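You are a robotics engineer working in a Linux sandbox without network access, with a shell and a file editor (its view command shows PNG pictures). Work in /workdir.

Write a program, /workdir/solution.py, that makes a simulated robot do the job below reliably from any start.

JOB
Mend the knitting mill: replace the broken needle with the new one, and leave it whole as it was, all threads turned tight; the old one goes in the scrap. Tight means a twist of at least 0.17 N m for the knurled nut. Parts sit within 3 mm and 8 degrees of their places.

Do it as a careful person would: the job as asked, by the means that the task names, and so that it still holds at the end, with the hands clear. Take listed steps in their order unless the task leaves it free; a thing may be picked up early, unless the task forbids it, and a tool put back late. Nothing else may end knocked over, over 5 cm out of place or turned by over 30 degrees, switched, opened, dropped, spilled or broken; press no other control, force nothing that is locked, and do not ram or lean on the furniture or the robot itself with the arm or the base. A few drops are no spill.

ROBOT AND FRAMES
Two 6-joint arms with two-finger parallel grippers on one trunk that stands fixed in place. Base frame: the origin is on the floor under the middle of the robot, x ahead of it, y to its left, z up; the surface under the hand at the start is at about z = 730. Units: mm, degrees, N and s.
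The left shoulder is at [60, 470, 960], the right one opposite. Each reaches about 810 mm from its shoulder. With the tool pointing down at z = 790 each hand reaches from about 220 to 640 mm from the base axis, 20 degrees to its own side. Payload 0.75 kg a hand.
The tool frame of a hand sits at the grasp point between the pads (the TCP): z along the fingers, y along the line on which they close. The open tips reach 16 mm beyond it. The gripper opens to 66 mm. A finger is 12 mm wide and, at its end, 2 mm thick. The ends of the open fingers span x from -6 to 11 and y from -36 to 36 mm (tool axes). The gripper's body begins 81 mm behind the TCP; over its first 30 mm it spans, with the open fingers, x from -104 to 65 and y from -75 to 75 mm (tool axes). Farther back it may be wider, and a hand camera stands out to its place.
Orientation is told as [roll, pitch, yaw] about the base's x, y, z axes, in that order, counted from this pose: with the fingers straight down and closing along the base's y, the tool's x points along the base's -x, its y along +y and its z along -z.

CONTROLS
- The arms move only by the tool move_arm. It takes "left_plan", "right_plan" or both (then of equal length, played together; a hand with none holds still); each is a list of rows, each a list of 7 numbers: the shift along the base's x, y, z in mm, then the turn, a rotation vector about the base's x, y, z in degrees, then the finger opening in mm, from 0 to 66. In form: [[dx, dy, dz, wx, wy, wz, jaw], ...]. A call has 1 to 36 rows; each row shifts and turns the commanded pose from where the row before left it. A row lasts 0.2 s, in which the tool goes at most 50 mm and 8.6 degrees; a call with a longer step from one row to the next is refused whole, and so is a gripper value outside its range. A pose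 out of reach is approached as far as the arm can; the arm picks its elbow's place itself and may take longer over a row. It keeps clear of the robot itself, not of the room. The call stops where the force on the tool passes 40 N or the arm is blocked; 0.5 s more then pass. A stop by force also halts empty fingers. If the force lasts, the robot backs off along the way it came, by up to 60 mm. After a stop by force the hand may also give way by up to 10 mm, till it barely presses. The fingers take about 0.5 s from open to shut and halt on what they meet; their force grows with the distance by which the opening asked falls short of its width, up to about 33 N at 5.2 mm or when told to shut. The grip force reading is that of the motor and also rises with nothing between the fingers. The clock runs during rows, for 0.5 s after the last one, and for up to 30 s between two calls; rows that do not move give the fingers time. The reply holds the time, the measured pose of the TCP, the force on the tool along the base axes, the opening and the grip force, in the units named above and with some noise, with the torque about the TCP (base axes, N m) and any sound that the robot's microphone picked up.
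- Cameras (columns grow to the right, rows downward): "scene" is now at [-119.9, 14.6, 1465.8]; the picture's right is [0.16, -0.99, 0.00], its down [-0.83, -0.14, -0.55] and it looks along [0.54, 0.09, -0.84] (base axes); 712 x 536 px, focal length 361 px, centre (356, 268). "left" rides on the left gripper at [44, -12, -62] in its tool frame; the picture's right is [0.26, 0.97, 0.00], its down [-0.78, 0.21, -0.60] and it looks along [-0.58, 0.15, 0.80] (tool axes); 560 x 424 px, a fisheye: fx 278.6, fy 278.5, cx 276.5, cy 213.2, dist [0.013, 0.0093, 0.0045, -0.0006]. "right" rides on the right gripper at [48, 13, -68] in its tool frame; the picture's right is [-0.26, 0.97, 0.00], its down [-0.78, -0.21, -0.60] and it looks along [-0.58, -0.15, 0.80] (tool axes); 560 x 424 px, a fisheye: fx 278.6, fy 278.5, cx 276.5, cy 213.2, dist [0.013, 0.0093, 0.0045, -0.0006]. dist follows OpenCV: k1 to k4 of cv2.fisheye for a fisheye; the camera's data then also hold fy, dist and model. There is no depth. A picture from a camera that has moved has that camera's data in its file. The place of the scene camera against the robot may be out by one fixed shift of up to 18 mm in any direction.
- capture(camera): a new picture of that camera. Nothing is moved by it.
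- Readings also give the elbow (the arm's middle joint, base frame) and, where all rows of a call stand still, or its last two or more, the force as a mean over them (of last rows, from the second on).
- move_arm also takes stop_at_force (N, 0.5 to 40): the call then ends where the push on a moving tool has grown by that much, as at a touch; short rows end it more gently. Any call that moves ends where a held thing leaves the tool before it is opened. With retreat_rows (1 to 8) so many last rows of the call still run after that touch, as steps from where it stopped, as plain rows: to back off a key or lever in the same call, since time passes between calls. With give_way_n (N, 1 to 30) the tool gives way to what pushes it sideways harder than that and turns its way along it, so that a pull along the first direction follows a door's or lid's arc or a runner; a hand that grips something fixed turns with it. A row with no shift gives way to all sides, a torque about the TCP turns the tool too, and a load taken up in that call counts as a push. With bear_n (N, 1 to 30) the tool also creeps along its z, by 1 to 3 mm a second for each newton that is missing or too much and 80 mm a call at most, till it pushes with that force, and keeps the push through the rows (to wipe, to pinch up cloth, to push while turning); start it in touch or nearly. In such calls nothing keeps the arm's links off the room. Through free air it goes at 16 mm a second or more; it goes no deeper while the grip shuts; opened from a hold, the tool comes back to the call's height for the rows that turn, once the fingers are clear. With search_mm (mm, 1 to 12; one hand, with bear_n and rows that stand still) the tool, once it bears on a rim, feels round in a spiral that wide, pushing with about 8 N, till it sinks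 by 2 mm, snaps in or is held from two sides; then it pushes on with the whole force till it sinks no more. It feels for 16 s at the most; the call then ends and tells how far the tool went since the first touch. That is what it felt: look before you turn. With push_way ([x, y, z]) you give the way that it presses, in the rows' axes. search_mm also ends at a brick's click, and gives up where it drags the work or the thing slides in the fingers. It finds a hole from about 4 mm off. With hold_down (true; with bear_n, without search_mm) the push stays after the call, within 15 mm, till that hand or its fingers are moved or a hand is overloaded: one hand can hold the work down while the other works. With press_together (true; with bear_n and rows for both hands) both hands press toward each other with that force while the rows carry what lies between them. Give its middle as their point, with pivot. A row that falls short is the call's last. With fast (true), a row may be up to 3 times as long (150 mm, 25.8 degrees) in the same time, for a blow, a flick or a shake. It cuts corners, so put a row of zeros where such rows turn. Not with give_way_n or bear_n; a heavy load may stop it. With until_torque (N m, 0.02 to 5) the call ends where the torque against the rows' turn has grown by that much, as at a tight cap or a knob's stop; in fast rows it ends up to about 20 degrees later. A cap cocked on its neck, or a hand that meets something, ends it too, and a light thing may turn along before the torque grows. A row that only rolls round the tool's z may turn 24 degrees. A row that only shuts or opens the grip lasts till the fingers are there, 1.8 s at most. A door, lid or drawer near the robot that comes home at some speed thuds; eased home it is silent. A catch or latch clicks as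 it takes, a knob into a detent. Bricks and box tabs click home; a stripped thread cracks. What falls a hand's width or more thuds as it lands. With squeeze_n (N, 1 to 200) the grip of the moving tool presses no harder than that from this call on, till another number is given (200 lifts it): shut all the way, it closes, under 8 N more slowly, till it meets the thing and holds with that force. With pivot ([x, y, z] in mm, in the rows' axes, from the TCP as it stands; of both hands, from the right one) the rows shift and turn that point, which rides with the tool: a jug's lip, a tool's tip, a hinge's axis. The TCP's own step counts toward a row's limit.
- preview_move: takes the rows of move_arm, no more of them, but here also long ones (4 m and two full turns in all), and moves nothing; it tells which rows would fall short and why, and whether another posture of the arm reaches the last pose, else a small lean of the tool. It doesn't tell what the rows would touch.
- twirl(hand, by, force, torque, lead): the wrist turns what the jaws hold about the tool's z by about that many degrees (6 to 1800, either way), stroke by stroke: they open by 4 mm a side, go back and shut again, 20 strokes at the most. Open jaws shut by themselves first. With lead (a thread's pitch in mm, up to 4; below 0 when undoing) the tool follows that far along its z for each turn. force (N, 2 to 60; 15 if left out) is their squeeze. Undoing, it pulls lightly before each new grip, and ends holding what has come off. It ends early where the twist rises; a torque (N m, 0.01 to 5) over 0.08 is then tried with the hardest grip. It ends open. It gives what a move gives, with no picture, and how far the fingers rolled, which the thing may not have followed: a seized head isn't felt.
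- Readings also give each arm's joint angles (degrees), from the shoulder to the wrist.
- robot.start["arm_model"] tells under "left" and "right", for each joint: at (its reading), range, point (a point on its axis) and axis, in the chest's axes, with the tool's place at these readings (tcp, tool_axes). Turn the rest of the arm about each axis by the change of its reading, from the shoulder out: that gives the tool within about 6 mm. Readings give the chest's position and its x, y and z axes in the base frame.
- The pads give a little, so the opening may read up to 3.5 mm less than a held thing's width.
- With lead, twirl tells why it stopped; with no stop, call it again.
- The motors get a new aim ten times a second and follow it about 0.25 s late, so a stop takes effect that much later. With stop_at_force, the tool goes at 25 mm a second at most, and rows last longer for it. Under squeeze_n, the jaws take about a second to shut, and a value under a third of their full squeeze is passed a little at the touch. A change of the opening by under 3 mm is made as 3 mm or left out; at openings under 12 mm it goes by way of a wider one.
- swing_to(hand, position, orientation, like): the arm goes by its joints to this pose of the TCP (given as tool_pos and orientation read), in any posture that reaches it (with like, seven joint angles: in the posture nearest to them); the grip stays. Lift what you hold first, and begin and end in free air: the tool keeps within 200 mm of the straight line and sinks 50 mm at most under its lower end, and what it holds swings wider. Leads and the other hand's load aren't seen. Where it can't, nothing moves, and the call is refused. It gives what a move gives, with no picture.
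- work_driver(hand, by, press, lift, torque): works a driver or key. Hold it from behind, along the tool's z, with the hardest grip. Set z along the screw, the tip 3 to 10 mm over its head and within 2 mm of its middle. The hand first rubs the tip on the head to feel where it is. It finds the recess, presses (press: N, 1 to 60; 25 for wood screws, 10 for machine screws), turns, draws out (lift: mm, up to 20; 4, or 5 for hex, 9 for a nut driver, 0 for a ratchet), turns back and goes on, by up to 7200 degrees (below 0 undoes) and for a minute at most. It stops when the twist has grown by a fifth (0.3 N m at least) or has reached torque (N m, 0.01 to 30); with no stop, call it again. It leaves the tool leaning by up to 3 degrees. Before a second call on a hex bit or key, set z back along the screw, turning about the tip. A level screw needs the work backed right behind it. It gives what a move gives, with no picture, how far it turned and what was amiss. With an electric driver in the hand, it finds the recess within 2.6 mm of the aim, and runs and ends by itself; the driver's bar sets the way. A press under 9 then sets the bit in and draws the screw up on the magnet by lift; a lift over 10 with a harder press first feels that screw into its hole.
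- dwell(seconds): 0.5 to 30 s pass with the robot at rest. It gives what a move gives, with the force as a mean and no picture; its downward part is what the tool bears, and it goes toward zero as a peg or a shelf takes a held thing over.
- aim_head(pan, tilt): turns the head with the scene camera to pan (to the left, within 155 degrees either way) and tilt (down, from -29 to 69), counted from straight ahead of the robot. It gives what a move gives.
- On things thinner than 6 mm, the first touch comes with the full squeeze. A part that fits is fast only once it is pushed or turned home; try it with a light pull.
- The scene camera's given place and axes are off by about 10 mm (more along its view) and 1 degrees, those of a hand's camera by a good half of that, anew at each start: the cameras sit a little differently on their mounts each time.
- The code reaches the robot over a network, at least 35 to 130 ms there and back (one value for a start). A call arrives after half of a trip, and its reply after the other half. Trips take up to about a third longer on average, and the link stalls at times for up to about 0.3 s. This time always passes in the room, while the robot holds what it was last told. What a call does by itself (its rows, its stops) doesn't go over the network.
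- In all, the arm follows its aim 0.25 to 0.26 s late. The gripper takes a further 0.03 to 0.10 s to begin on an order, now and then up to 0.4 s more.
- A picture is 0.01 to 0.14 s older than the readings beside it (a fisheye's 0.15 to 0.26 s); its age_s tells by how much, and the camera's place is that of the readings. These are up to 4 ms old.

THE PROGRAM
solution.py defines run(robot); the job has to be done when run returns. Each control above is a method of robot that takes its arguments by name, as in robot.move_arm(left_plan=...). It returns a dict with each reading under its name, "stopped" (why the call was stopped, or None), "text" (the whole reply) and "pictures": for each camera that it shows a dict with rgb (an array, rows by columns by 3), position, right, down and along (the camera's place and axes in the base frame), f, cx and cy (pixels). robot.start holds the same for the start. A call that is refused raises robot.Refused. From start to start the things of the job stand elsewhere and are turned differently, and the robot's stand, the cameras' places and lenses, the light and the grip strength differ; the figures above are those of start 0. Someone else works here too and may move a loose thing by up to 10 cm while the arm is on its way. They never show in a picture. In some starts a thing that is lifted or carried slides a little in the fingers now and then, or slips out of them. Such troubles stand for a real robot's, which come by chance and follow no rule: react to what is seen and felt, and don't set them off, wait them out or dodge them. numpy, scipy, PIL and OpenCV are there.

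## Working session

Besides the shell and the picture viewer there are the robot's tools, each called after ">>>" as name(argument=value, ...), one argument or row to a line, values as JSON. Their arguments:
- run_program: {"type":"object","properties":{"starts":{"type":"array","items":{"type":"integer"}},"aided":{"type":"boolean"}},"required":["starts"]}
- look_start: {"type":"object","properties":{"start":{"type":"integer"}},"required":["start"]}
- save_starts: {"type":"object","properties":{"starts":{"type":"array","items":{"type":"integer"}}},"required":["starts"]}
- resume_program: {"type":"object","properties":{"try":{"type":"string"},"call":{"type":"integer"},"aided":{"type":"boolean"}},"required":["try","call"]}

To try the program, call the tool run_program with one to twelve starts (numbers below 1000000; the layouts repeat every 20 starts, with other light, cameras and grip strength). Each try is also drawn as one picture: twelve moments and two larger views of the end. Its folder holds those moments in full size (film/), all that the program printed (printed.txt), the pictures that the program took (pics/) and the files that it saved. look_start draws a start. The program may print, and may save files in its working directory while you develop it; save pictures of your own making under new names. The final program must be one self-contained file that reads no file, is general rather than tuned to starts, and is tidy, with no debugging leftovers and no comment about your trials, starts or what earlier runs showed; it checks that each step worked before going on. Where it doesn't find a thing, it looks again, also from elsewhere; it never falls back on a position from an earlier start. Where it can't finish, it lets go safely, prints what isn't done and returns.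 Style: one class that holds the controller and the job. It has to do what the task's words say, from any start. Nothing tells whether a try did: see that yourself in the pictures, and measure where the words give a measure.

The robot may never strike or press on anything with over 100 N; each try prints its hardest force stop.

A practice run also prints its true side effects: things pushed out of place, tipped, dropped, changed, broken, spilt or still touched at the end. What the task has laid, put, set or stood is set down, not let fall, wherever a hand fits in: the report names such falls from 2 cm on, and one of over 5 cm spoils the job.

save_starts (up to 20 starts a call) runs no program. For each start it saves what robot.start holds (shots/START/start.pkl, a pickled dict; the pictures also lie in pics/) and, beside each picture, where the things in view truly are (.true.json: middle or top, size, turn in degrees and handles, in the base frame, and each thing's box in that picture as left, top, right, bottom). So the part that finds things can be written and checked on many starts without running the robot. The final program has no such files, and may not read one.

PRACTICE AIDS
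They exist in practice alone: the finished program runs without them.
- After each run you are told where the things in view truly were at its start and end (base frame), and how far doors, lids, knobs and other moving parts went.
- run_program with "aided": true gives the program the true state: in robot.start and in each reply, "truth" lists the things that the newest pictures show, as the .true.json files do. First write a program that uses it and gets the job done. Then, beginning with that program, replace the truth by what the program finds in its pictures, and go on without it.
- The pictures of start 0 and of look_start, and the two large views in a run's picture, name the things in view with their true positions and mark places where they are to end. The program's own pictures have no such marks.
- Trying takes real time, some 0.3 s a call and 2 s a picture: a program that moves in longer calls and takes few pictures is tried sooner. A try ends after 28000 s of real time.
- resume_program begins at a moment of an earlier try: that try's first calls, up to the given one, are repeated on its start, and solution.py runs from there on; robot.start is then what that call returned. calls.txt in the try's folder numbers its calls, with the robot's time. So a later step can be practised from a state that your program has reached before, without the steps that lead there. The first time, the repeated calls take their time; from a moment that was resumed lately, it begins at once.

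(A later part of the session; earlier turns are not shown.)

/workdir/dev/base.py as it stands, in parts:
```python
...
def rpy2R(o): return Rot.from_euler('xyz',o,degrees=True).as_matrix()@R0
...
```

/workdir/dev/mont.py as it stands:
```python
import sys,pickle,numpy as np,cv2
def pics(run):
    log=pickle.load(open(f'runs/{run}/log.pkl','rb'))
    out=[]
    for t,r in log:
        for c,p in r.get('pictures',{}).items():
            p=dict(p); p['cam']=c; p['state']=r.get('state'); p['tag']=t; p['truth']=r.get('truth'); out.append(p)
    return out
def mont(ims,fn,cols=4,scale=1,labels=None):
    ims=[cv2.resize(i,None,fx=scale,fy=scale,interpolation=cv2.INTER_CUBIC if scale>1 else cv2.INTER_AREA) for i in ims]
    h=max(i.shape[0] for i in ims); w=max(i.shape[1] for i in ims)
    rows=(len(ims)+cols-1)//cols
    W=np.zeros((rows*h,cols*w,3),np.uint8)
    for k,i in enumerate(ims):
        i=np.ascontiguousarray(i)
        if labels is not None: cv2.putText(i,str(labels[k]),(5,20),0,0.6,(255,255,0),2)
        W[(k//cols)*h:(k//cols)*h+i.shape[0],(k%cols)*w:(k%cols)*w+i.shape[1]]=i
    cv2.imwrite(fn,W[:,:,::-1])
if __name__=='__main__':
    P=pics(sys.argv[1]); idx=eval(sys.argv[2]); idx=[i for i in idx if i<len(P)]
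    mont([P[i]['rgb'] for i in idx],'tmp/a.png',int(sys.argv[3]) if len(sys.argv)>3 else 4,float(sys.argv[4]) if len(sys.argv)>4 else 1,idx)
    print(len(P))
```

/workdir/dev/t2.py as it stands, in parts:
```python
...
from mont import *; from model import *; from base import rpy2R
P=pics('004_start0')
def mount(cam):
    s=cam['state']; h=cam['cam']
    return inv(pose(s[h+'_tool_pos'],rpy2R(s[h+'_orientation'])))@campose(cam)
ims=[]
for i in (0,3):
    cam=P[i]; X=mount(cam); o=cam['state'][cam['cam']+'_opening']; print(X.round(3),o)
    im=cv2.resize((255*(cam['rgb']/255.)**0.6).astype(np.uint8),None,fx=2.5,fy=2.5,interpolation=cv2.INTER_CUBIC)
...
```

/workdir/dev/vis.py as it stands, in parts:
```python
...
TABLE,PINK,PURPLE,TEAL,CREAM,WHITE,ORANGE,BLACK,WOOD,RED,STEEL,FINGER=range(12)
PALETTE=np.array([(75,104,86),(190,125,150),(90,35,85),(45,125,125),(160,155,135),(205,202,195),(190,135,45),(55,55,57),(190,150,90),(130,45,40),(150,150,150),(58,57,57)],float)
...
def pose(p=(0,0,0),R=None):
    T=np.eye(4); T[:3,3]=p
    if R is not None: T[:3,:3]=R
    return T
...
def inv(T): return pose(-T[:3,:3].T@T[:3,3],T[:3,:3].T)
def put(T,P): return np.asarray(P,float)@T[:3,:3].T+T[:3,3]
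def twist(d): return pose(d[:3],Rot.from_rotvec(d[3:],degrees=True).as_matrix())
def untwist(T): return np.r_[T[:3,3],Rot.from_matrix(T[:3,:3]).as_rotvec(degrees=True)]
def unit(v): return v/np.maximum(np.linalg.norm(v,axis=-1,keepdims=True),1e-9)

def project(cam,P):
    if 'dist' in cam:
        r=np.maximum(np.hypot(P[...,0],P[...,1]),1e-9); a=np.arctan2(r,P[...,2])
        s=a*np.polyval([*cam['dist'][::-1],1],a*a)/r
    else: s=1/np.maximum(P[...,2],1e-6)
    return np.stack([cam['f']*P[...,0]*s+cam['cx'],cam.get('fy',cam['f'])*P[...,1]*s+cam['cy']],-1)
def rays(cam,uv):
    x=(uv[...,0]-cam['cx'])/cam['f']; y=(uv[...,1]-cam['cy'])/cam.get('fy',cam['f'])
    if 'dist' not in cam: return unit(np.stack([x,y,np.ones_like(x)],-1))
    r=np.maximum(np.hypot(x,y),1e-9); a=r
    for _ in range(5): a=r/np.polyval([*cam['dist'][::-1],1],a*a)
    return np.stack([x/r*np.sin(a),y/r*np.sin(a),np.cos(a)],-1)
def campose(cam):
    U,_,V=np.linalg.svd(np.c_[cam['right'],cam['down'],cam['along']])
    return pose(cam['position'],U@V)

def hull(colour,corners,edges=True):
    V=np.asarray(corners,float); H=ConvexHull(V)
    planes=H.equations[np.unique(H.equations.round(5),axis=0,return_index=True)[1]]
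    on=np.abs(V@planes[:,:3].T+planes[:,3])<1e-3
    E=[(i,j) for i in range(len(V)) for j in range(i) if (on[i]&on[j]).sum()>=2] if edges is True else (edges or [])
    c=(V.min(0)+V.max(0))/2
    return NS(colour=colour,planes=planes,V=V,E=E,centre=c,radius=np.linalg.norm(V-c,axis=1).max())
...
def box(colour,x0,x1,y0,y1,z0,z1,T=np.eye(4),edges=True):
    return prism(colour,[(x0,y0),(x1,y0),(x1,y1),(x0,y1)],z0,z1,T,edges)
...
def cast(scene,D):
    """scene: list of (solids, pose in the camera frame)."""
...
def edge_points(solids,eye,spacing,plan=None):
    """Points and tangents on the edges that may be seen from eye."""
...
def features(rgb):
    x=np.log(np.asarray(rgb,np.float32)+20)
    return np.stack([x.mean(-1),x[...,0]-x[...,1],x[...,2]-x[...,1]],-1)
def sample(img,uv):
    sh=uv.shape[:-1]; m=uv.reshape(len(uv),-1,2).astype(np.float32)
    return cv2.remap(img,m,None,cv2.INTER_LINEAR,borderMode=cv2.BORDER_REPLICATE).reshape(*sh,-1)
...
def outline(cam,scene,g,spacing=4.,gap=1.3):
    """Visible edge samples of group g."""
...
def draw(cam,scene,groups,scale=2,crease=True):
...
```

View /workdir/tmp/a.png

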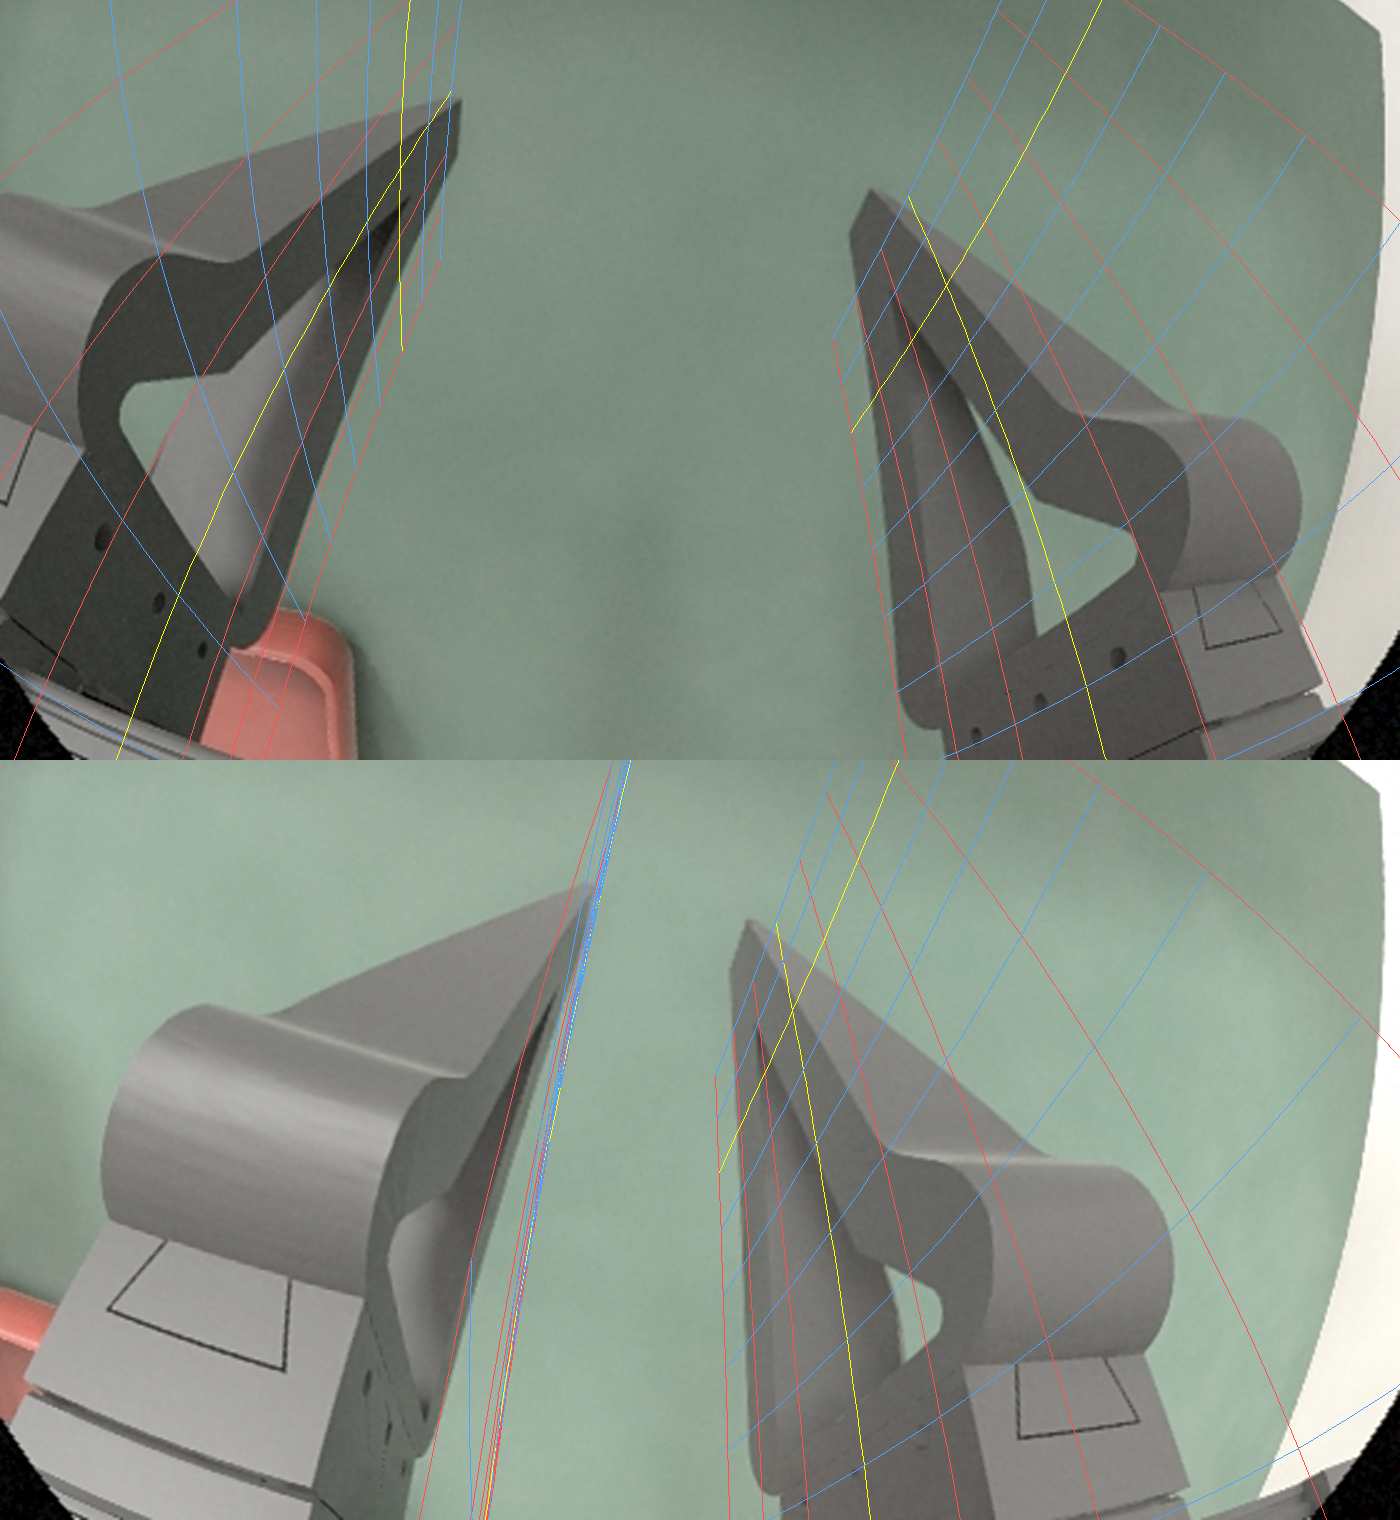

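```bash
cd /workdir; cat > dev/t3.py <<'EOF'
import sys; sys.path.insert(0,'dev')
from mont import *; from model import *; from base import rpy2R
from scipy.optimize import least_squares
np.set_printoptions(precision=2,suppress=True,linewidth=200)
P=pics('004_start0')
def mount(cam):
    s=cam['state']; h=cam['cam']
    return inv(pose(s[h+'_tool_pos'],rpy2R(s[h+'_orientation'])))@campose(cam)
pts=dict(A=[(462,99),(871,188),(593,884),(749,919)],B=[(457,157),(849,236),None,(730,970)],C=[(265,635),(902,712),(432,1440),(751,1478)],
D=[(235,262),(1070,412),(468,1077),(888,1150)],E=[(85,208),(1175,412),(275,1016),(1045,1155)],F=[(229,372),(1035,497),(443,1200),(860,1252)],
H=[(82,450),(1160,591),(366,1298),(966,1363)],I=[None,(1278,573),(110,1220),(1145,1353)],J=[(408,198),(893,295),(555,992),(757,1025)],K=[(240,600),(937,668),(425,1420),(778,1430)],
N=[(160,256),(1120,420),(440,1079),(935,1167)],O=[(0,194),(1240,418),(205,1005),(1110,1166)],Q=[(79,385),(1190,490),(372,1230),(993,1250)],U=[None,(1301,505),(102,1160),(1173,1265)],
W=[(8,598),(1205,728),(312,1490),None],Z=[None,(1322,683),(24,1380),(1188,1487)])
X=mount(P[0]); cam=P[0]
def res(x):
    T=inv(X@twist(np.r_[0,0,0,x[1:4]]))@pose((0,-x[0],0)); r=[x[1:4]/0.5,[x[0]/3]]
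    for k,(n,l) in enumerate(pts.items()):
        p=x[4+3*k:7+3*k]
        for j,q in enumerate(l):
            if q is None: continue
            o=[65.9,24.1][j//2]; sg=[-1,1][j%2]
            uv=np.array([q[0],q[1]+300-760*(j//2)])/2.5-0.5
            r.append((project(cam,put(T,[p[0],sg*(p[1]+o/2),p[2]]))-uv)/0.7)
    return np.concatenate(r)
s=least_squares(res,np.r_[np.zeros(4),np.tile([0,3,-20.],len(pts))],loss='soft_l1')
print(s.x[:4],np.abs(s.fun).mean())
for k,n in enumerate(pts): print(n,s.x[4+3*k:7+3*k])
Ms=[]
for i in range(20):
    st=pickle.load(open(f'shots/{i}/start.pkl','rb'))
    Ms.append([untwist(mount(dict(st['pictures'][h],cam=h,state=st))) for h in('left','right')])
Ms=np.array(Ms); print(Ms.mean(0),Ms.std(0))
EOF
python3 dev/t3.py
```

```text
[ 1.59 -0.01 -0.29  0.7 ] 1.8835996157307935
A [-6.36  0.11 30.55]
B [-15.57  -0.44  29.03]
C [-40.8    7.03 -39.99]
D [  4.7    5.73 -24.04]
E [  5.53  23.1  -22.98]
F [ -5.45   6.83 -27.88]
H [  4.8    7.79 -44.26]
I [  5.31  25.95 -44.52]
J [-12.44   1.89  11.59]
K [-31.87   7.48 -38.79]
N [  9.08   6.78 -28.98]
O [ 10.17  25.92 -28.15]
Q [  9.91   7.34 -42.17]
U [ 10.33  27.39 -39.84]
W [  4.14   7.94 -56.13]
Z [  4.26  26.77 -56.2 ]
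[[ 48.16 -12.46 -67.23 -31.17 -23.97  72.42]
 [ 47.37  14.11 -68.49 -25.7  -33.37 100.78]] [[0.99 0.31 1.17 0.04 0.06 0.06]
 [0.14 0.14 0.15 0.06 0.06 0.06]]
```

```bash
cd /workdir; cat >> dev/vis.py <<'EOF'

SPREAD=np.array([(.6,.13,.11),(.45,.14,.12),(.6,.25,.25),(.5,.25,.13),(.55,.09,.11),(.45,.09,.1),(.5,.17,.3),(.5,.09,.09),(.45,.13,.2),(.5,.25,.17),(.7,.09,.09),(.55,.09,.09)])
def likeness(F,colour,tint=0):
    return np.exp(-0.5*(((F-tint-features(PALETTE)[colour])/SPREAD[colour])**2).sum(-1))
def match(cam,e,reach,tint=0):
    """Offset along each sample's normal to the best edge, and its weight."""
    ts=np.arange(-reach-2,reach+2.01,0.5); tan=e.n[:,::-1]*[1,-1]
    img=cam['rgb'].astype(np.float32)
    prof=sum(sample(img,e.uv[:,None]+ts[None,:,None]*e.n[:,None]+k*tan[:,None]) for k in(-1.2,0,1.2))/3
    F=features(prof); lo,hi=F[:,:-8],F[:,8:]
    step=prof[:,8:]-prof[:,:-8]; grad=prof[:,6:-2]+prof[:,5:-3]-prof[:,3:-5]-prof[:,2:-6]
    mag=np.linalg.norm(grad,axis=-1)
    a,b=e.a[:,None],e.b[:,None]
    la=np.maximum(likeness(lo,a,tint),0.15*(a==TABLE)); lb=np.maximum(likeness(hi,b,tint),0.15*(b==TABLE))
    want=(features(PALETTE)[b]-features(PALETTE)[a])*[1,6,6]
    right=(a==b)|(((hi-lo)*want).sum(-1)>0)
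    peak=np.zeros_like(right); peak[:,1:-1]=(mag[:,1:-1]>=mag[:,:-2])&(mag[:,1:-1]>mag[:,2:])
    score=peak*right*np.sqrt(la*lb)*mag**2/(mag**2+45**2)
    t=ts[4:-4]; k=np.clip((score*np.exp(-0.5*(t/reach)**2)).argmax(1),1,len(t)-2); i=np.arange(len(k))
    m0,m1,m2=mag[i,k-1],mag[i,k],mag[i,k+1]
    off=t[k]+0.5*np.clip(0.5*(m0-m2)/np.minimum(m0-2*m1+m2,-1e-6),-1,1)
    w=np.clip(score[i,k]*2.5,0,1)*(score[i,k]>0.05)*np.where(e.a==e.b,0.4,1)
    return off,w
def jacobian(cam,T,e,about):
    """Change of each sample along its normal for a twist of the part about a frame of it."""
    Q=put(inv(about),e.P); TA=T@about; J=np.empty((len(Q),6)); uv=project(cam,put(TA,Q))
    for k in range(6): J[:,k]=((project(cam,put(TA@twist(np.eye(6)[k]*1e-3),Q))-uv)*e.n).sum(1)/1e-3
    return J,uv
def fit(cam,scene,g,sigma,reaches=(10,6,4,2.5,2.5),about=np.eye(4),prior=None,tint=0):
    solids,T=scene[g]; prior=T if prior is None else prior; scene=list(scene); Wp=np.diag(1/np.asarray(sigma,float)**2)
    for reach in reaches:
        scene[g]=(solids,T); e=outline(cam,scene,g,5. if reach>3 else 3.5)
        if len(e.P)<8: return NS(T=T,n=0,share=0.,cov=np.linalg.inv(Wp),rms=9.)
        off,w=match(cam,e,reach,tint); goal=e.uv+off[:,None]*e.n
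        for c in (reach*0.6,reach*0.4,reach*0.3):
            J,uv=jacobian(cam,T,e,about); r=((goal-uv)*e.n).sum(1)
            ww=w/(1+(r/c)**2)**2/(0.5*reach)**2
            H=J.T@(J*ww[:,None])+Wp; d=np.linalg.solve(H,J.T@(ww*r)-Wp@untwist(inv(prior@about)@T@about))
            T=T@about@twist(d)@inv(about)
    good=(w>0)&(np.abs(r)<1)
    return NS(T=T,n=int(good.sum()),share=good.sum()/len(r),cov=np.linalg.inv(H),rms=np.sqrt((r[good]**2).mean()) if good.any() else 9.,e=e,r=r,w=w,goal=goal)
def shift_search(cam,scene,g,span=48,tint=0):
    solids,T=scene[g]; h,w=cam['rgb'].shape[:2]
    uv=np.stack(np.meshgrid(np.arange(3,w,6.),np.arange(3,h,6.)),-1).reshape(-1,2)
    d,c,n,o=cast(scene,rays(cam,uv)); mine=(o==g)
    near=ndimage.binary_dilation(mine.reshape(len(range(3,h,6)),-1),iterations=3).ravel()&((o==g)|(o<0))
    F=features(cv2.GaussianBlur(cam['rgb'],(0,0),1.5))
    L=np.stack([likeness(F,k,tint) for k in range(len(PALETTE))],-1); L=np.log(0.05+L/(L.max(-1,keepdims=True)+0.05))
    mid=put(T,np.mean([s.centre for s in solids],0)); m=project(cam,mid); best=(-1e9,)
    s=np.stack(np.meshgrid(*[np.arange(-span,span+1,4)]*2),-1).reshape(-1,2)
    for z in (0.85,0.92,1,1.08,1.17):
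        q=np.rint((uv[near]-m)*z+m+s[:,None]).astype(int); inside=(q>=0).all(-1)&(q<[w,h]).all(-1)
        sc=np.where(inside,L[q[...,1].clip(0,h-1),q[...,0].clip(0,w-1),c[near]],-1.2).mean(1)
        best=max(best,(sc.max(),z,*s[sc.argmax()]))
    a,b=unit(mid),rays(cam,m+best[2:]); R=Rot.from_rotvec(np.cross(a,b)).as_matrix()
    return pose((0,0,0),R)@pose(mid*(1/best[1]-1))@T
EOF
cat >> dev/model.py <<'EOF'
FG=dict(ax=4.6,bx=-4.6,bz=14.5,by=0.,t=1.5,cx=-29.8,cy=7.,dx=15.7,dy=5.7,ex=16.5,ey=23.)
def fingers(g,o,edges=True):
    g=NS(**g); S=[]
    for sg in(-1,1):
        f=lambda V:(np.array(V,float)+[0,o/2,0])*[1,sg,1]
        S.append(hull(FINGER,f([(g.ax,0,16),(g.ax,g.t,16),(g.bx,g.by,g.bz),(g.cx,g.cy,-54),(g.dx,g.dy,-38),(g.ex,g.ey,-38),(g.cx+3,22,-54),(g.bx+0.5,g.t+1,g.bz-1)]),[(0,2),(2,3),(1,5),(0,4)] if edges else None))
        S.append(hull(FINGER,f([(x,y,z) for y in(6.5,27.5) for x,z in[(16,-38),(21,-43),(22.5,-50),(21.5,-56),(16,-60),(-31,-58),(-31,-53)]]),None))
        S.append(box(FINGER,-22,16,*sorted(f([(0,7,0),(0,28,0)])[:,1]),-95,-58,edges=None))
    return S
EOF
cat > dev/ba.py <<'EOF'
import sys; sys.path.insert(0,'dev')
from mont import *; from model import *; from base import rpy2R
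np.set_printoptions(precision=2,suppress=True,linewidth=200)
def mount(cam):
    s=cam['state']; h=cam['cam']
    return inv(pose(s[h+'_tool_pos'],rpy2R(s[h+'_orientation'])))@campose(cam)
def opening(cam): return cam['state'][cam['cam']+'_opening']
def ba(views,poses,g,free,reach,sg=3.,g0=None):
    """views: NS(cam,key,build(g)->solids,others); poses: key->NS(T,prior,sigma,about)"""
    keys=list(poses); n=len(free); N=n+6*len(keys); rows=[]
    for v in views:
        T=poses[v.key].T; S=v.build(g); e=outline(v.cam,[(S,T)]+v.others,0,3.5)
        if len(e.P)<5: continue
        off,w=match(v.cam,e,reach,getattr(v,'tint',0)); J,uv=jacobian(v.cam,T,e,poses[v.key].about); Jg=np.zeros((len(off),n)); eye=inv(T)[:3,3]
        for k,name in enumerate(free):
            P2=edge_points(v.build({**g,name:g[name]+1e-2}),eye,1,e.plan)[0][e.idx]
            Jg[:,k]=((project(v.cam,put(T,P2))-uv)*e.n).sum(1)/1e-2
        i=n+6*keys.index(v.key); rows.append((np.r_[np.arange(n),i+np.arange(6)],np.c_[Jg,J],off,w))
    d=np.zeros(N)
    for it in range(4):
        H=np.zeros((N,N)); b=np.zeros(N); H[:n,:n]=np.eye(n)/sg**2
        if g0: b[:n]=[(g0[k]-g[k])/sg**2 for k in free]
        for j,k in enumerate(keys):
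            p=poses[k]; s=slice(n+6*j,n+6*j+6); W=np.diag(1/np.array(p.sigma,float)**2); H[s,s]+=W; b[s]-=W@untwist(inv(p.prior@p.about)@p.T@p.about)
        allr=[]
        for i,J,r,w in rows:
            rr=r-J@d[i]; ww=w/(1+(rr/(reach*0.4))**2)**2; H[np.ix_(i,i)]+=J.T@(J*ww[:,None]); b[i]+=J.T@(ww*r); allr.append(rr[w>0.3])
        d=np.linalg.solve(H,b)
    for k,name in enumerate(free): g[name]=round(float(g[name]+d[k]),2)
    for j,k in enumerate(keys): p=poses[k]; p.T=p.T@p.about@twist(d[n+6*j:n+6*j+6])@inv(p.about)
    allr=np.concatenate(allr); print('reach',reach,'n',len(allr),'median',np.median(np.abs(allr)).round(3))
    return dict(zip(free,np.sqrt(np.diag(np.linalg.inv(H)))[:n].round(2).tolist()))
EOF
cat > dev/t4.py <<'EOF'
from ba import *
P=pics('004_start0'); views=[]; poses={}
def add(cam,key,shift=0):
    views.append(NS(cam=cam,key=key,build=lambda g,o=opening(cam):fingers(g,o),others=[]))
    X=mount(cam)
    if key not in poses: poses[key]=NS(T=inv(X@pose((0,0,shift))),prior=inv(X),sigma=[4,4,8,.6,.6,.6],about=X)
for cam in P[:12]: add(cam,(0,cam['cam']),-18 if cam['cam']=='left' else 0)
g=dict(FG)
for r in (16,12,8,6): ba(views,poses,g,[],r)
for r in (6,4,3,2.5,2.5): print(ba(views,poses,g,['bx','bz','by','t','cx','cy','dx','dy','ex','ey'],r))
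print(g)
for k,p in poses.items(): print(k,untwist(p.prior@inv(p.T)))
mont([draw(v.cam,[(v.build(g),poses[v.key].T)],[0],1.6) for v in [views[i] for i in (0,4,6,10)]],'tmp/a.png',2)
pickle.dump((g,poses),open('tmp/fg.pkl','wb'))
EOF
python3 dev/t4.py
```

```text
reach 16 n 2747 median 0.965
reach 12 n 2958 median 0.744
reach 8 n 3065 median 0.704
reach 6 n 2927 median 0.58
reach 6 n 2902 median 0.424
{'bx': 0.17, 'bz': 0.51, 'by': 0.06, 't': 0.14, 'cx': 0.67, 'cy': 0.09, 'dx': 0.41, 'dy': 0.1, 'ex': 0.41, 'ey': 0.21}
reach 4 n 2774 median 0.343
{'bx': 0.17, 'bz': 0.5, 'by': 0.06, 't': 0.14, 'cx': 0.68, 'cy': 0.09, 'dx': 0.4, 'dy': 0.1, 'ex': 0.4, 'ey': 0.21}
reach 3 n 2552 median 0.29
{'bx': 0.18, 'bz': 0.53, 'by': 0.06, 't': 0.15, 'cx': 0.69, 'cy': 0.09, 'dx': 0.41, 'dy': 0.1, 'ex': 0.41, 'ey': 0.23}
reach 2.5 n 2453 median 0.261
{'bx': 0.19, 'bz': 0.54, 'by': 0.06, 't': 0.16, 'cx': 0.69, 'cy': 0.1, 'dx': 0.41, 'dy': 0.11, 'ex': 0.41, 'ey': 0.28}
reach 2.5 n 2434 median 0.216
{'bx': 0.19, 'bz': 0.55, 'by': 0.06, 't': 0.16, 'cx': 0.69, 'cy': 0.1, 'dx': 0.41, 'dy': 0.11, 'ex': 0.42, 'ey': 0.31}
{'ax': 4.6, 'bx': -5.43, 'bz': 15.92, 'by': -0.0, 't': 1.87, 'cx': -32.88, 'cy': 7.05, 'dx': 13.06, 'dy': 5.71, 'ex': 13.72, 'ey': 25.07}
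(0, 'left') [  3.67   4.42 -17.95   2.05  -0.01   1.  ]
(0, 'right') [ 1.31 -0.16  4.78 -3.83 -4.46 -3.41]
```

View /workdir/tmp/a.png

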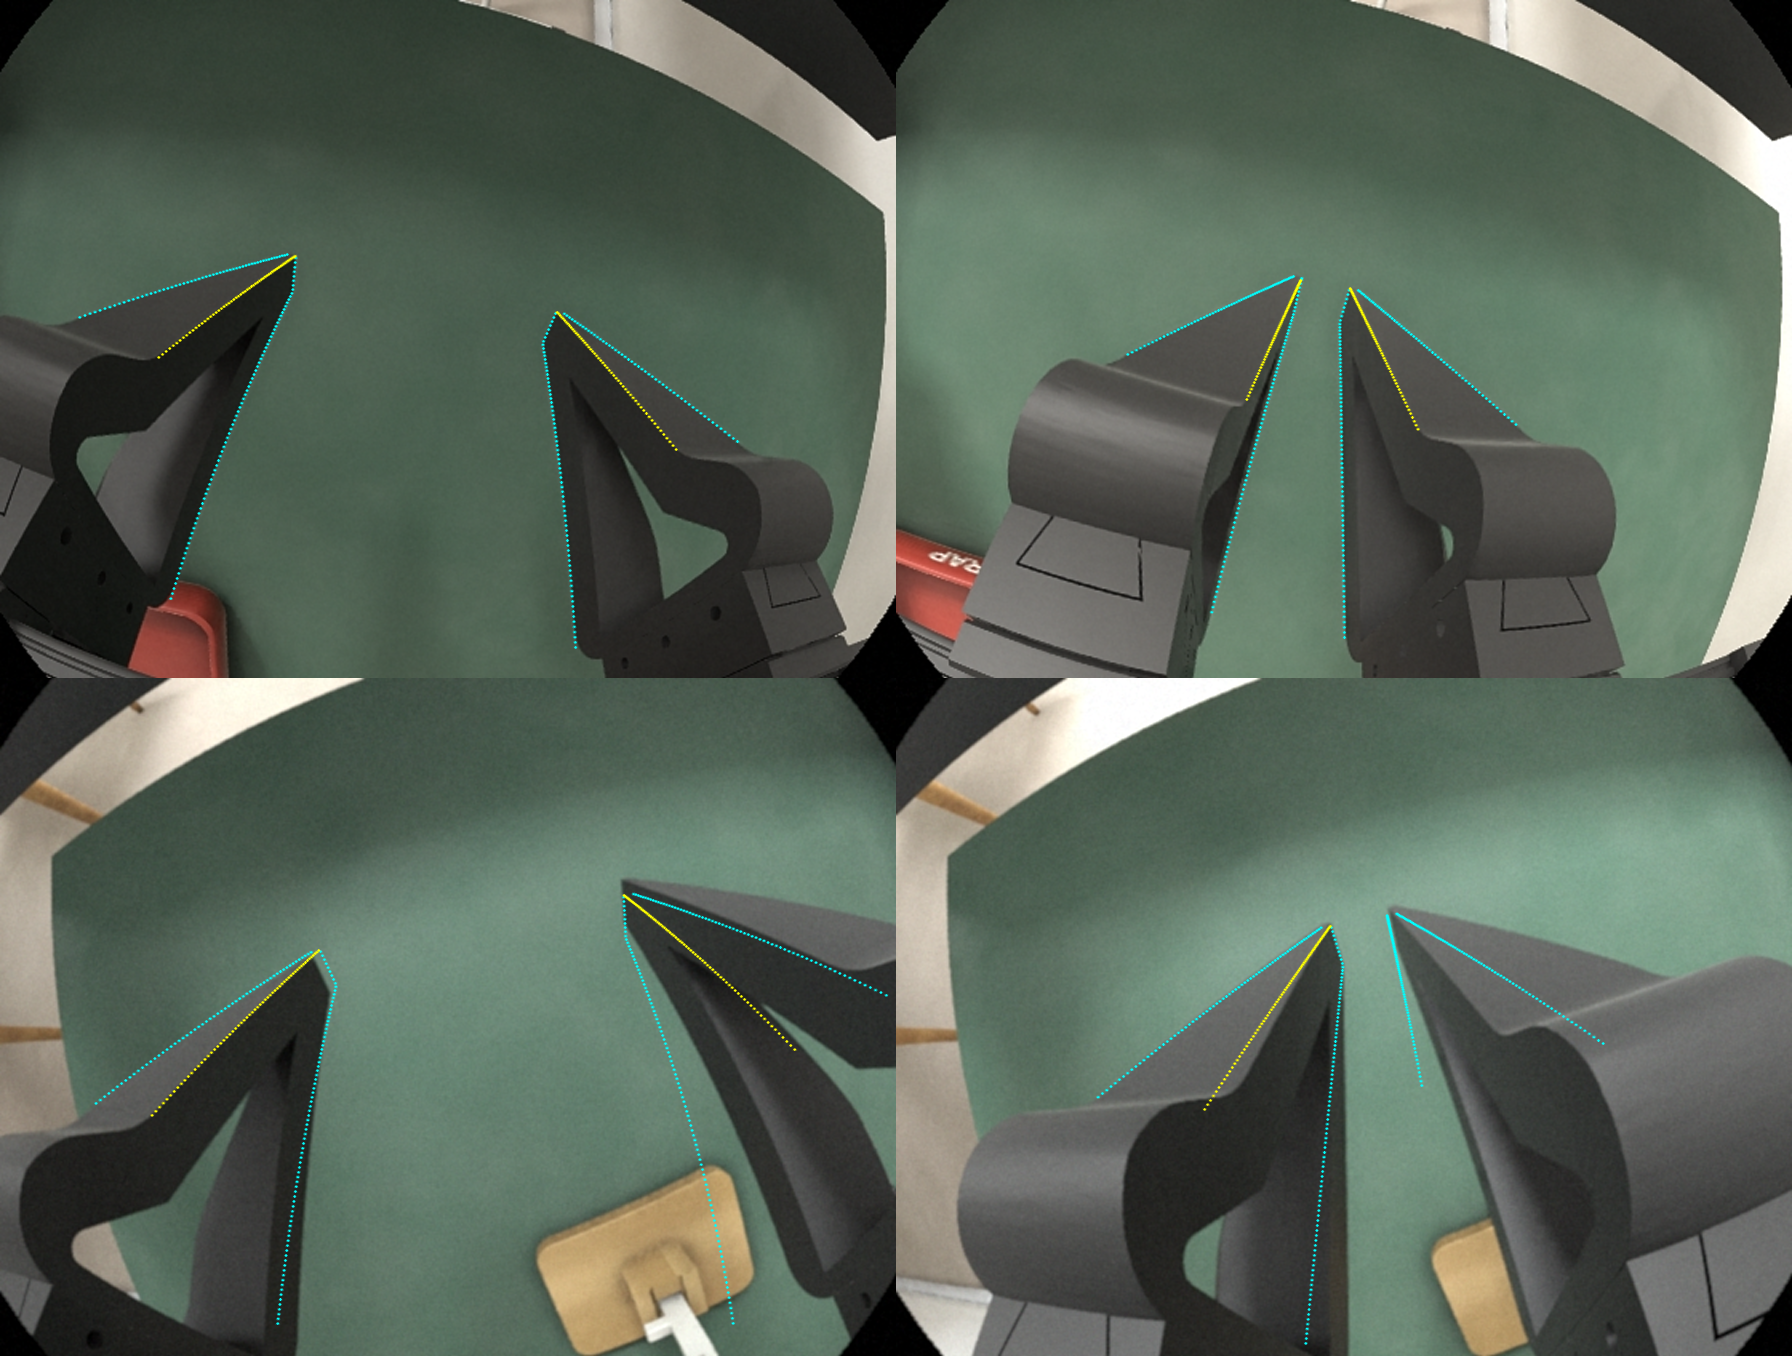

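```bash
cd /workdir; cat >> dev/vis.py <<'EOF'

def colour_maps(cam,blur=1.,tint=0):
    F=features(cv2.GaussianBlur(cam['rgb'],(0,0),blur))
    L=np.stack([likeness(F,k,tint) for k in range(len(PALETTE))],-1)
    return L/(L.max(-1,keepdims=True)+0.05)
def grid(*axes):
    return np.stack(np.meshgrid(*[np.arange(-a,a+1e-6,s) if a else [0.] for a,s in axes],indexing='ij'),-1).reshape(-1,len(axes))
def rate(cam,L,e,Ts,gap,most=220):
    """How well the colours on both sides of the edges agree with each pose."""
    i=np.flatnonzero(e.a!=e.b); i=i[::max(1,len(i)//most)]; h,w=L.shape[:2]; out=[]
    a,b,n=e.a[i],e.b[i],e.n[i]*gap
    for part in np.array_split(Ts,1+len(Ts)//2000):
        uv=project(cam,(e.P[i]@part[:,:3,:3].transpose(0,2,1)+part[:,None,:3,3]).astype(np.float32))
        lo,hi=[np.rint(uv+s*n).astype(int).clip(0,[w-1,h-1]) for s in(-1,1)]
        at=lambda q,c:L[q[...,1],q[...,0],c]
        out.append(((at(lo,a)-at(hi,a))*(a!=TABLE)+(at(hi,b)-at(lo,b))*(b!=TABLE)).mean(1))
    return np.concatenate(out)
def twists(D):
    T=np.tile(np.eye(4),(len(D),1,1)); T[:,:3,3]=D[:,:3]; T[:,:3,:3]=Rot.from_rotvec(D[:,3:],degrees=True).as_matrix(); return T
EOF
cat > dev/t4.py <<'EOF'
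from ba import *
P=pics('004_start0'); views=[]; poses={}
g={'ax': 4.6, 'bx': -5.43, 'bz': 15.92, 'by': -0.0, 't': 1.87, 'cx': -32.88, 'cy': 7.05, 'dx': 13.06, 'dy': 5.71, 'ex': 13.72, 'ey': 25.07}
def add(cam,key):
    views.append(NS(cam=cam,key=key,build=lambda g,o=opening(cam):fingers(g,o),others=[]))
    X=mount(cam)
    if key not in poses:
        T=inv(X); L=colour_maps(cam)
        for gr,gap in ((grid((12,1.5),(12,1.5),(24,3)),5),(grid((2,.5),(2,.5),(4,1)),2.5)):
            e=outline(cam,[(fingers(g,opening(cam)),T)],0); Ts=twists(np.c_[gr,0*gr])@T; s=rate(cam,L,e,Ts,gap); T=Ts[s.argmax()]
        poses[key]=NS(T=T,prior=inv(X),sigma=[4,4,8,.5,.5,.5],about=X,s=s.max())
for cam in P[:12]: add(cam,(0,cam['cam']))
for i in range(1,20):
    st=pickle.load(open(f'shots/{i}/start.pkl','rb'))
    for h in('left','right'): add(dict(st['pictures'][h],cam=h,state=st),(i,h))
for r in (8,6): ba(views,poses,g,[],r)
for r in (6,4,3,2.5,2.5,2.5): ba(views,poses,g,['bx','bz','by','t','cx','cy','dx','dy','ex','ey'],r)
print(g)
for k,p in poses.items(): print(k,untwist(p.prior@inv(p.T)),round(p.s,2),end=' | ' if k[1]=='left' else '\n')
for h in('left','right'):
    E=np.array([untwist(p.prior@inv(p.T)) for k,p in poses.items() if k[1]==h]); print(np.median(E,0),E.std(0))
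    E=np.array([untwist(inv(p.T)@p.prior) for k,p in poses.items() if k[1]==h]); print('tool',np.median(E,0),E.std(0))
mont([draw(v.cam,[(v.build(g),poses[v.key].T)],[0],1.1) for v in [views[i] for i in (0,6,10,12,13,25)]],'tmp/a.png',3)
pickle.dump((g,poses),open('tmp/fg.pkl','wb'))
EOF
time python3 dev/t4.py
```

```text
reach 8 n 14092 median 0.168
reach 6 n 13953 median 0.149
reach 6 n 13916 median 0.13
reach 4 n 13990 median 0.123
reach 3 n 13750 median 0.116
reach 2.5 n 13607 median 0.112
reach 2.5 n 13558 median 0.111
reach 2.5 n 13559 median 0.111
{'ax': 4.6, 'bx': -5.25, 'bz': 15.79, 'by': -0.08, 't': 1.84, 'cx': -30.7, 'cy': 7.06, 'dx': 14.61, 'dy': 6.28, 'ex': 15.1, 'ey': 26.03}
(0, 'left') [  4.1    0.92 -18.26   0.19  -0.2    0.7 ] 0.76 | (0, 'right') [-7.03  5.63  7.93 -0.46  0.05  0.89] 0.7
(1, 'left') [-7.42  5.53 -0.84 -0.78  0.32  0.22] 0.73 | (1, 'right') [-4.83  2.5  -1.53  0.09  0.55  0.04] 0.57
(2, 'left') [-3.89  3.37  1.6  -0.01  0.44 -0.53] 0.72 | (2, 'right') [ 1.91  1.1   6.62 -0.18 -0.21  0.95] 0.57
(3, 'left') [-2.8   1.2  -6.95  0.31  0.21  0.26] 0.6 | (3, 'right') [-2.96  3.01  1.64  0.23  0.26  0.22] 0.64
(4, 'left') [ 0.66  5.07 -7.41 -0.12 -0.43  0.32] 0.71 | (4, 'right') [-4.08  6.32 11.1  -0.09  0.03  0.23] 0.69
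(5, 'left') [-4.78  9.43  8.35  0.22  0.04  0.18] 0.68 | (5, 'right') [-2.99  3.53  6.31  0.34 -0.05  0.86] 0.55
(6, 'left') [ 3.01  2.65  5.52 -0.1   0.79  0.35] 0.69 | (6, 'right') [ 0.37  0.56  0.12 -0.53  0.12  0.37] 0.78
(7, 'left') [-3.02  2.25 -3.37 -0.5   0.09 -0.21] 0.74 | (7, 'right') [ 1.08  5.56 10.13 -0.1   0.09  0.22] 0.59
(8, 'left') [ 7.5   6.1  -3.9  -0.01  0.29  0.06] 0.76 | (8, 'right') [-2.3   1.14 -0.83 -0.07 -0.71  0.13] 0.72
(9, 'left') [ 3.04  0.48  0.76  0.17  0.1  -0.03] 0.75 | (9, 'right') [ 1.8   3.76  5.8  -0.81 -0.16 -0.14] 0.79
(10, 'left') [-2.71  3.43  3.95 -0.03 -0.33  0.41] 0.65 | (10, 'right') [-3.44  3.29  4.22 -0.28 -0.18 -0.25] 0.58
(11, 'left') [ 4.34  1.92 -4.61 -0.34  0.12  0.03] 0.74 | (11, 'right') [-6.05  3.26  0.95 -0.05 -0.41 -0.05] 0.64
(12, 'left') [ 5.55  2.57  6.4  -0.23  0.39 -0.09] 0.6 | (12, 'right') [-6.14 10.29 -8.72 -0.57 -0.16 -0.5 ] 0.75
(13, 'left') [ 3.89  8.36 -1.25 -0.27 -0.23  0.16] 0.76 | (13, 'right') [-3.75 -3.89 -8.02 -0.08  0.04 -0.15] 0.81
(14, 'left') [ 1.19  4.8   2.8   0.11 -0.22  0.17] 0.69 | (14, 'right') [-0.79  8.45  4.01  0.32  0.47 -0.19] 0.66
(15, 'left') [ 0.12  5.81 -2.6   0.13 -0.19 -0.31] 0.75 | (15, 'right') [-2.66 -1.68  8.5   0.37  0.11 -0.53] 0.26
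(16, 'left') [0.81 3.48 2.39 0.08 0.09 0.13] 0.68 | (16, 'right') [-3.18  4.11  3.82  0.06 -0.05 -0.11] 0.68
(17, 'left') [-3.33  4.38 -6.98  0.01 -0.06  0.06] 0.73 | (17, 'right') [ 2.52 -0.21 12.92 -0.42 -0.53 -0.38] 0.57
(18, 'left') [-0.97 12.4   5.14 -0.07  0.16  0.52] 0.69 | (18, 'right') [-3.34  1.41 24.45  0.02 -0.13 -0.47] 0.72
(19, 'left') [-2.19  1.83  7.17 -0.25 -0.21 -0.44] 0.51 | (19, 'right') [ 0.83  4.15 -4.43 -0.27  0.68  0.19] 0.75
[ 0.39  3.46 -0.04 -0.02  0.09  0.15] [3.82 2.97 6.27 0.26 0.29 0.3 ]
tool [-4.02  0.81 -3.91 -0.08  0.02  0.02] [5.19 3.7  4.77 0.28 0.26 0.32]
[-2.97  3.27  4.11 -0.08 -0.01 -0.01] [2.79 3.21 7.41 0.31 0.33 0.43]
tool [-4.43 -3.32  0.92 -0.03 -0.09 -0.  ] [4.88 2.94 6.43 0.4  0.3  0.38]
real	0m20.289s
user	0m20.030s
sys	0m0.948s
```

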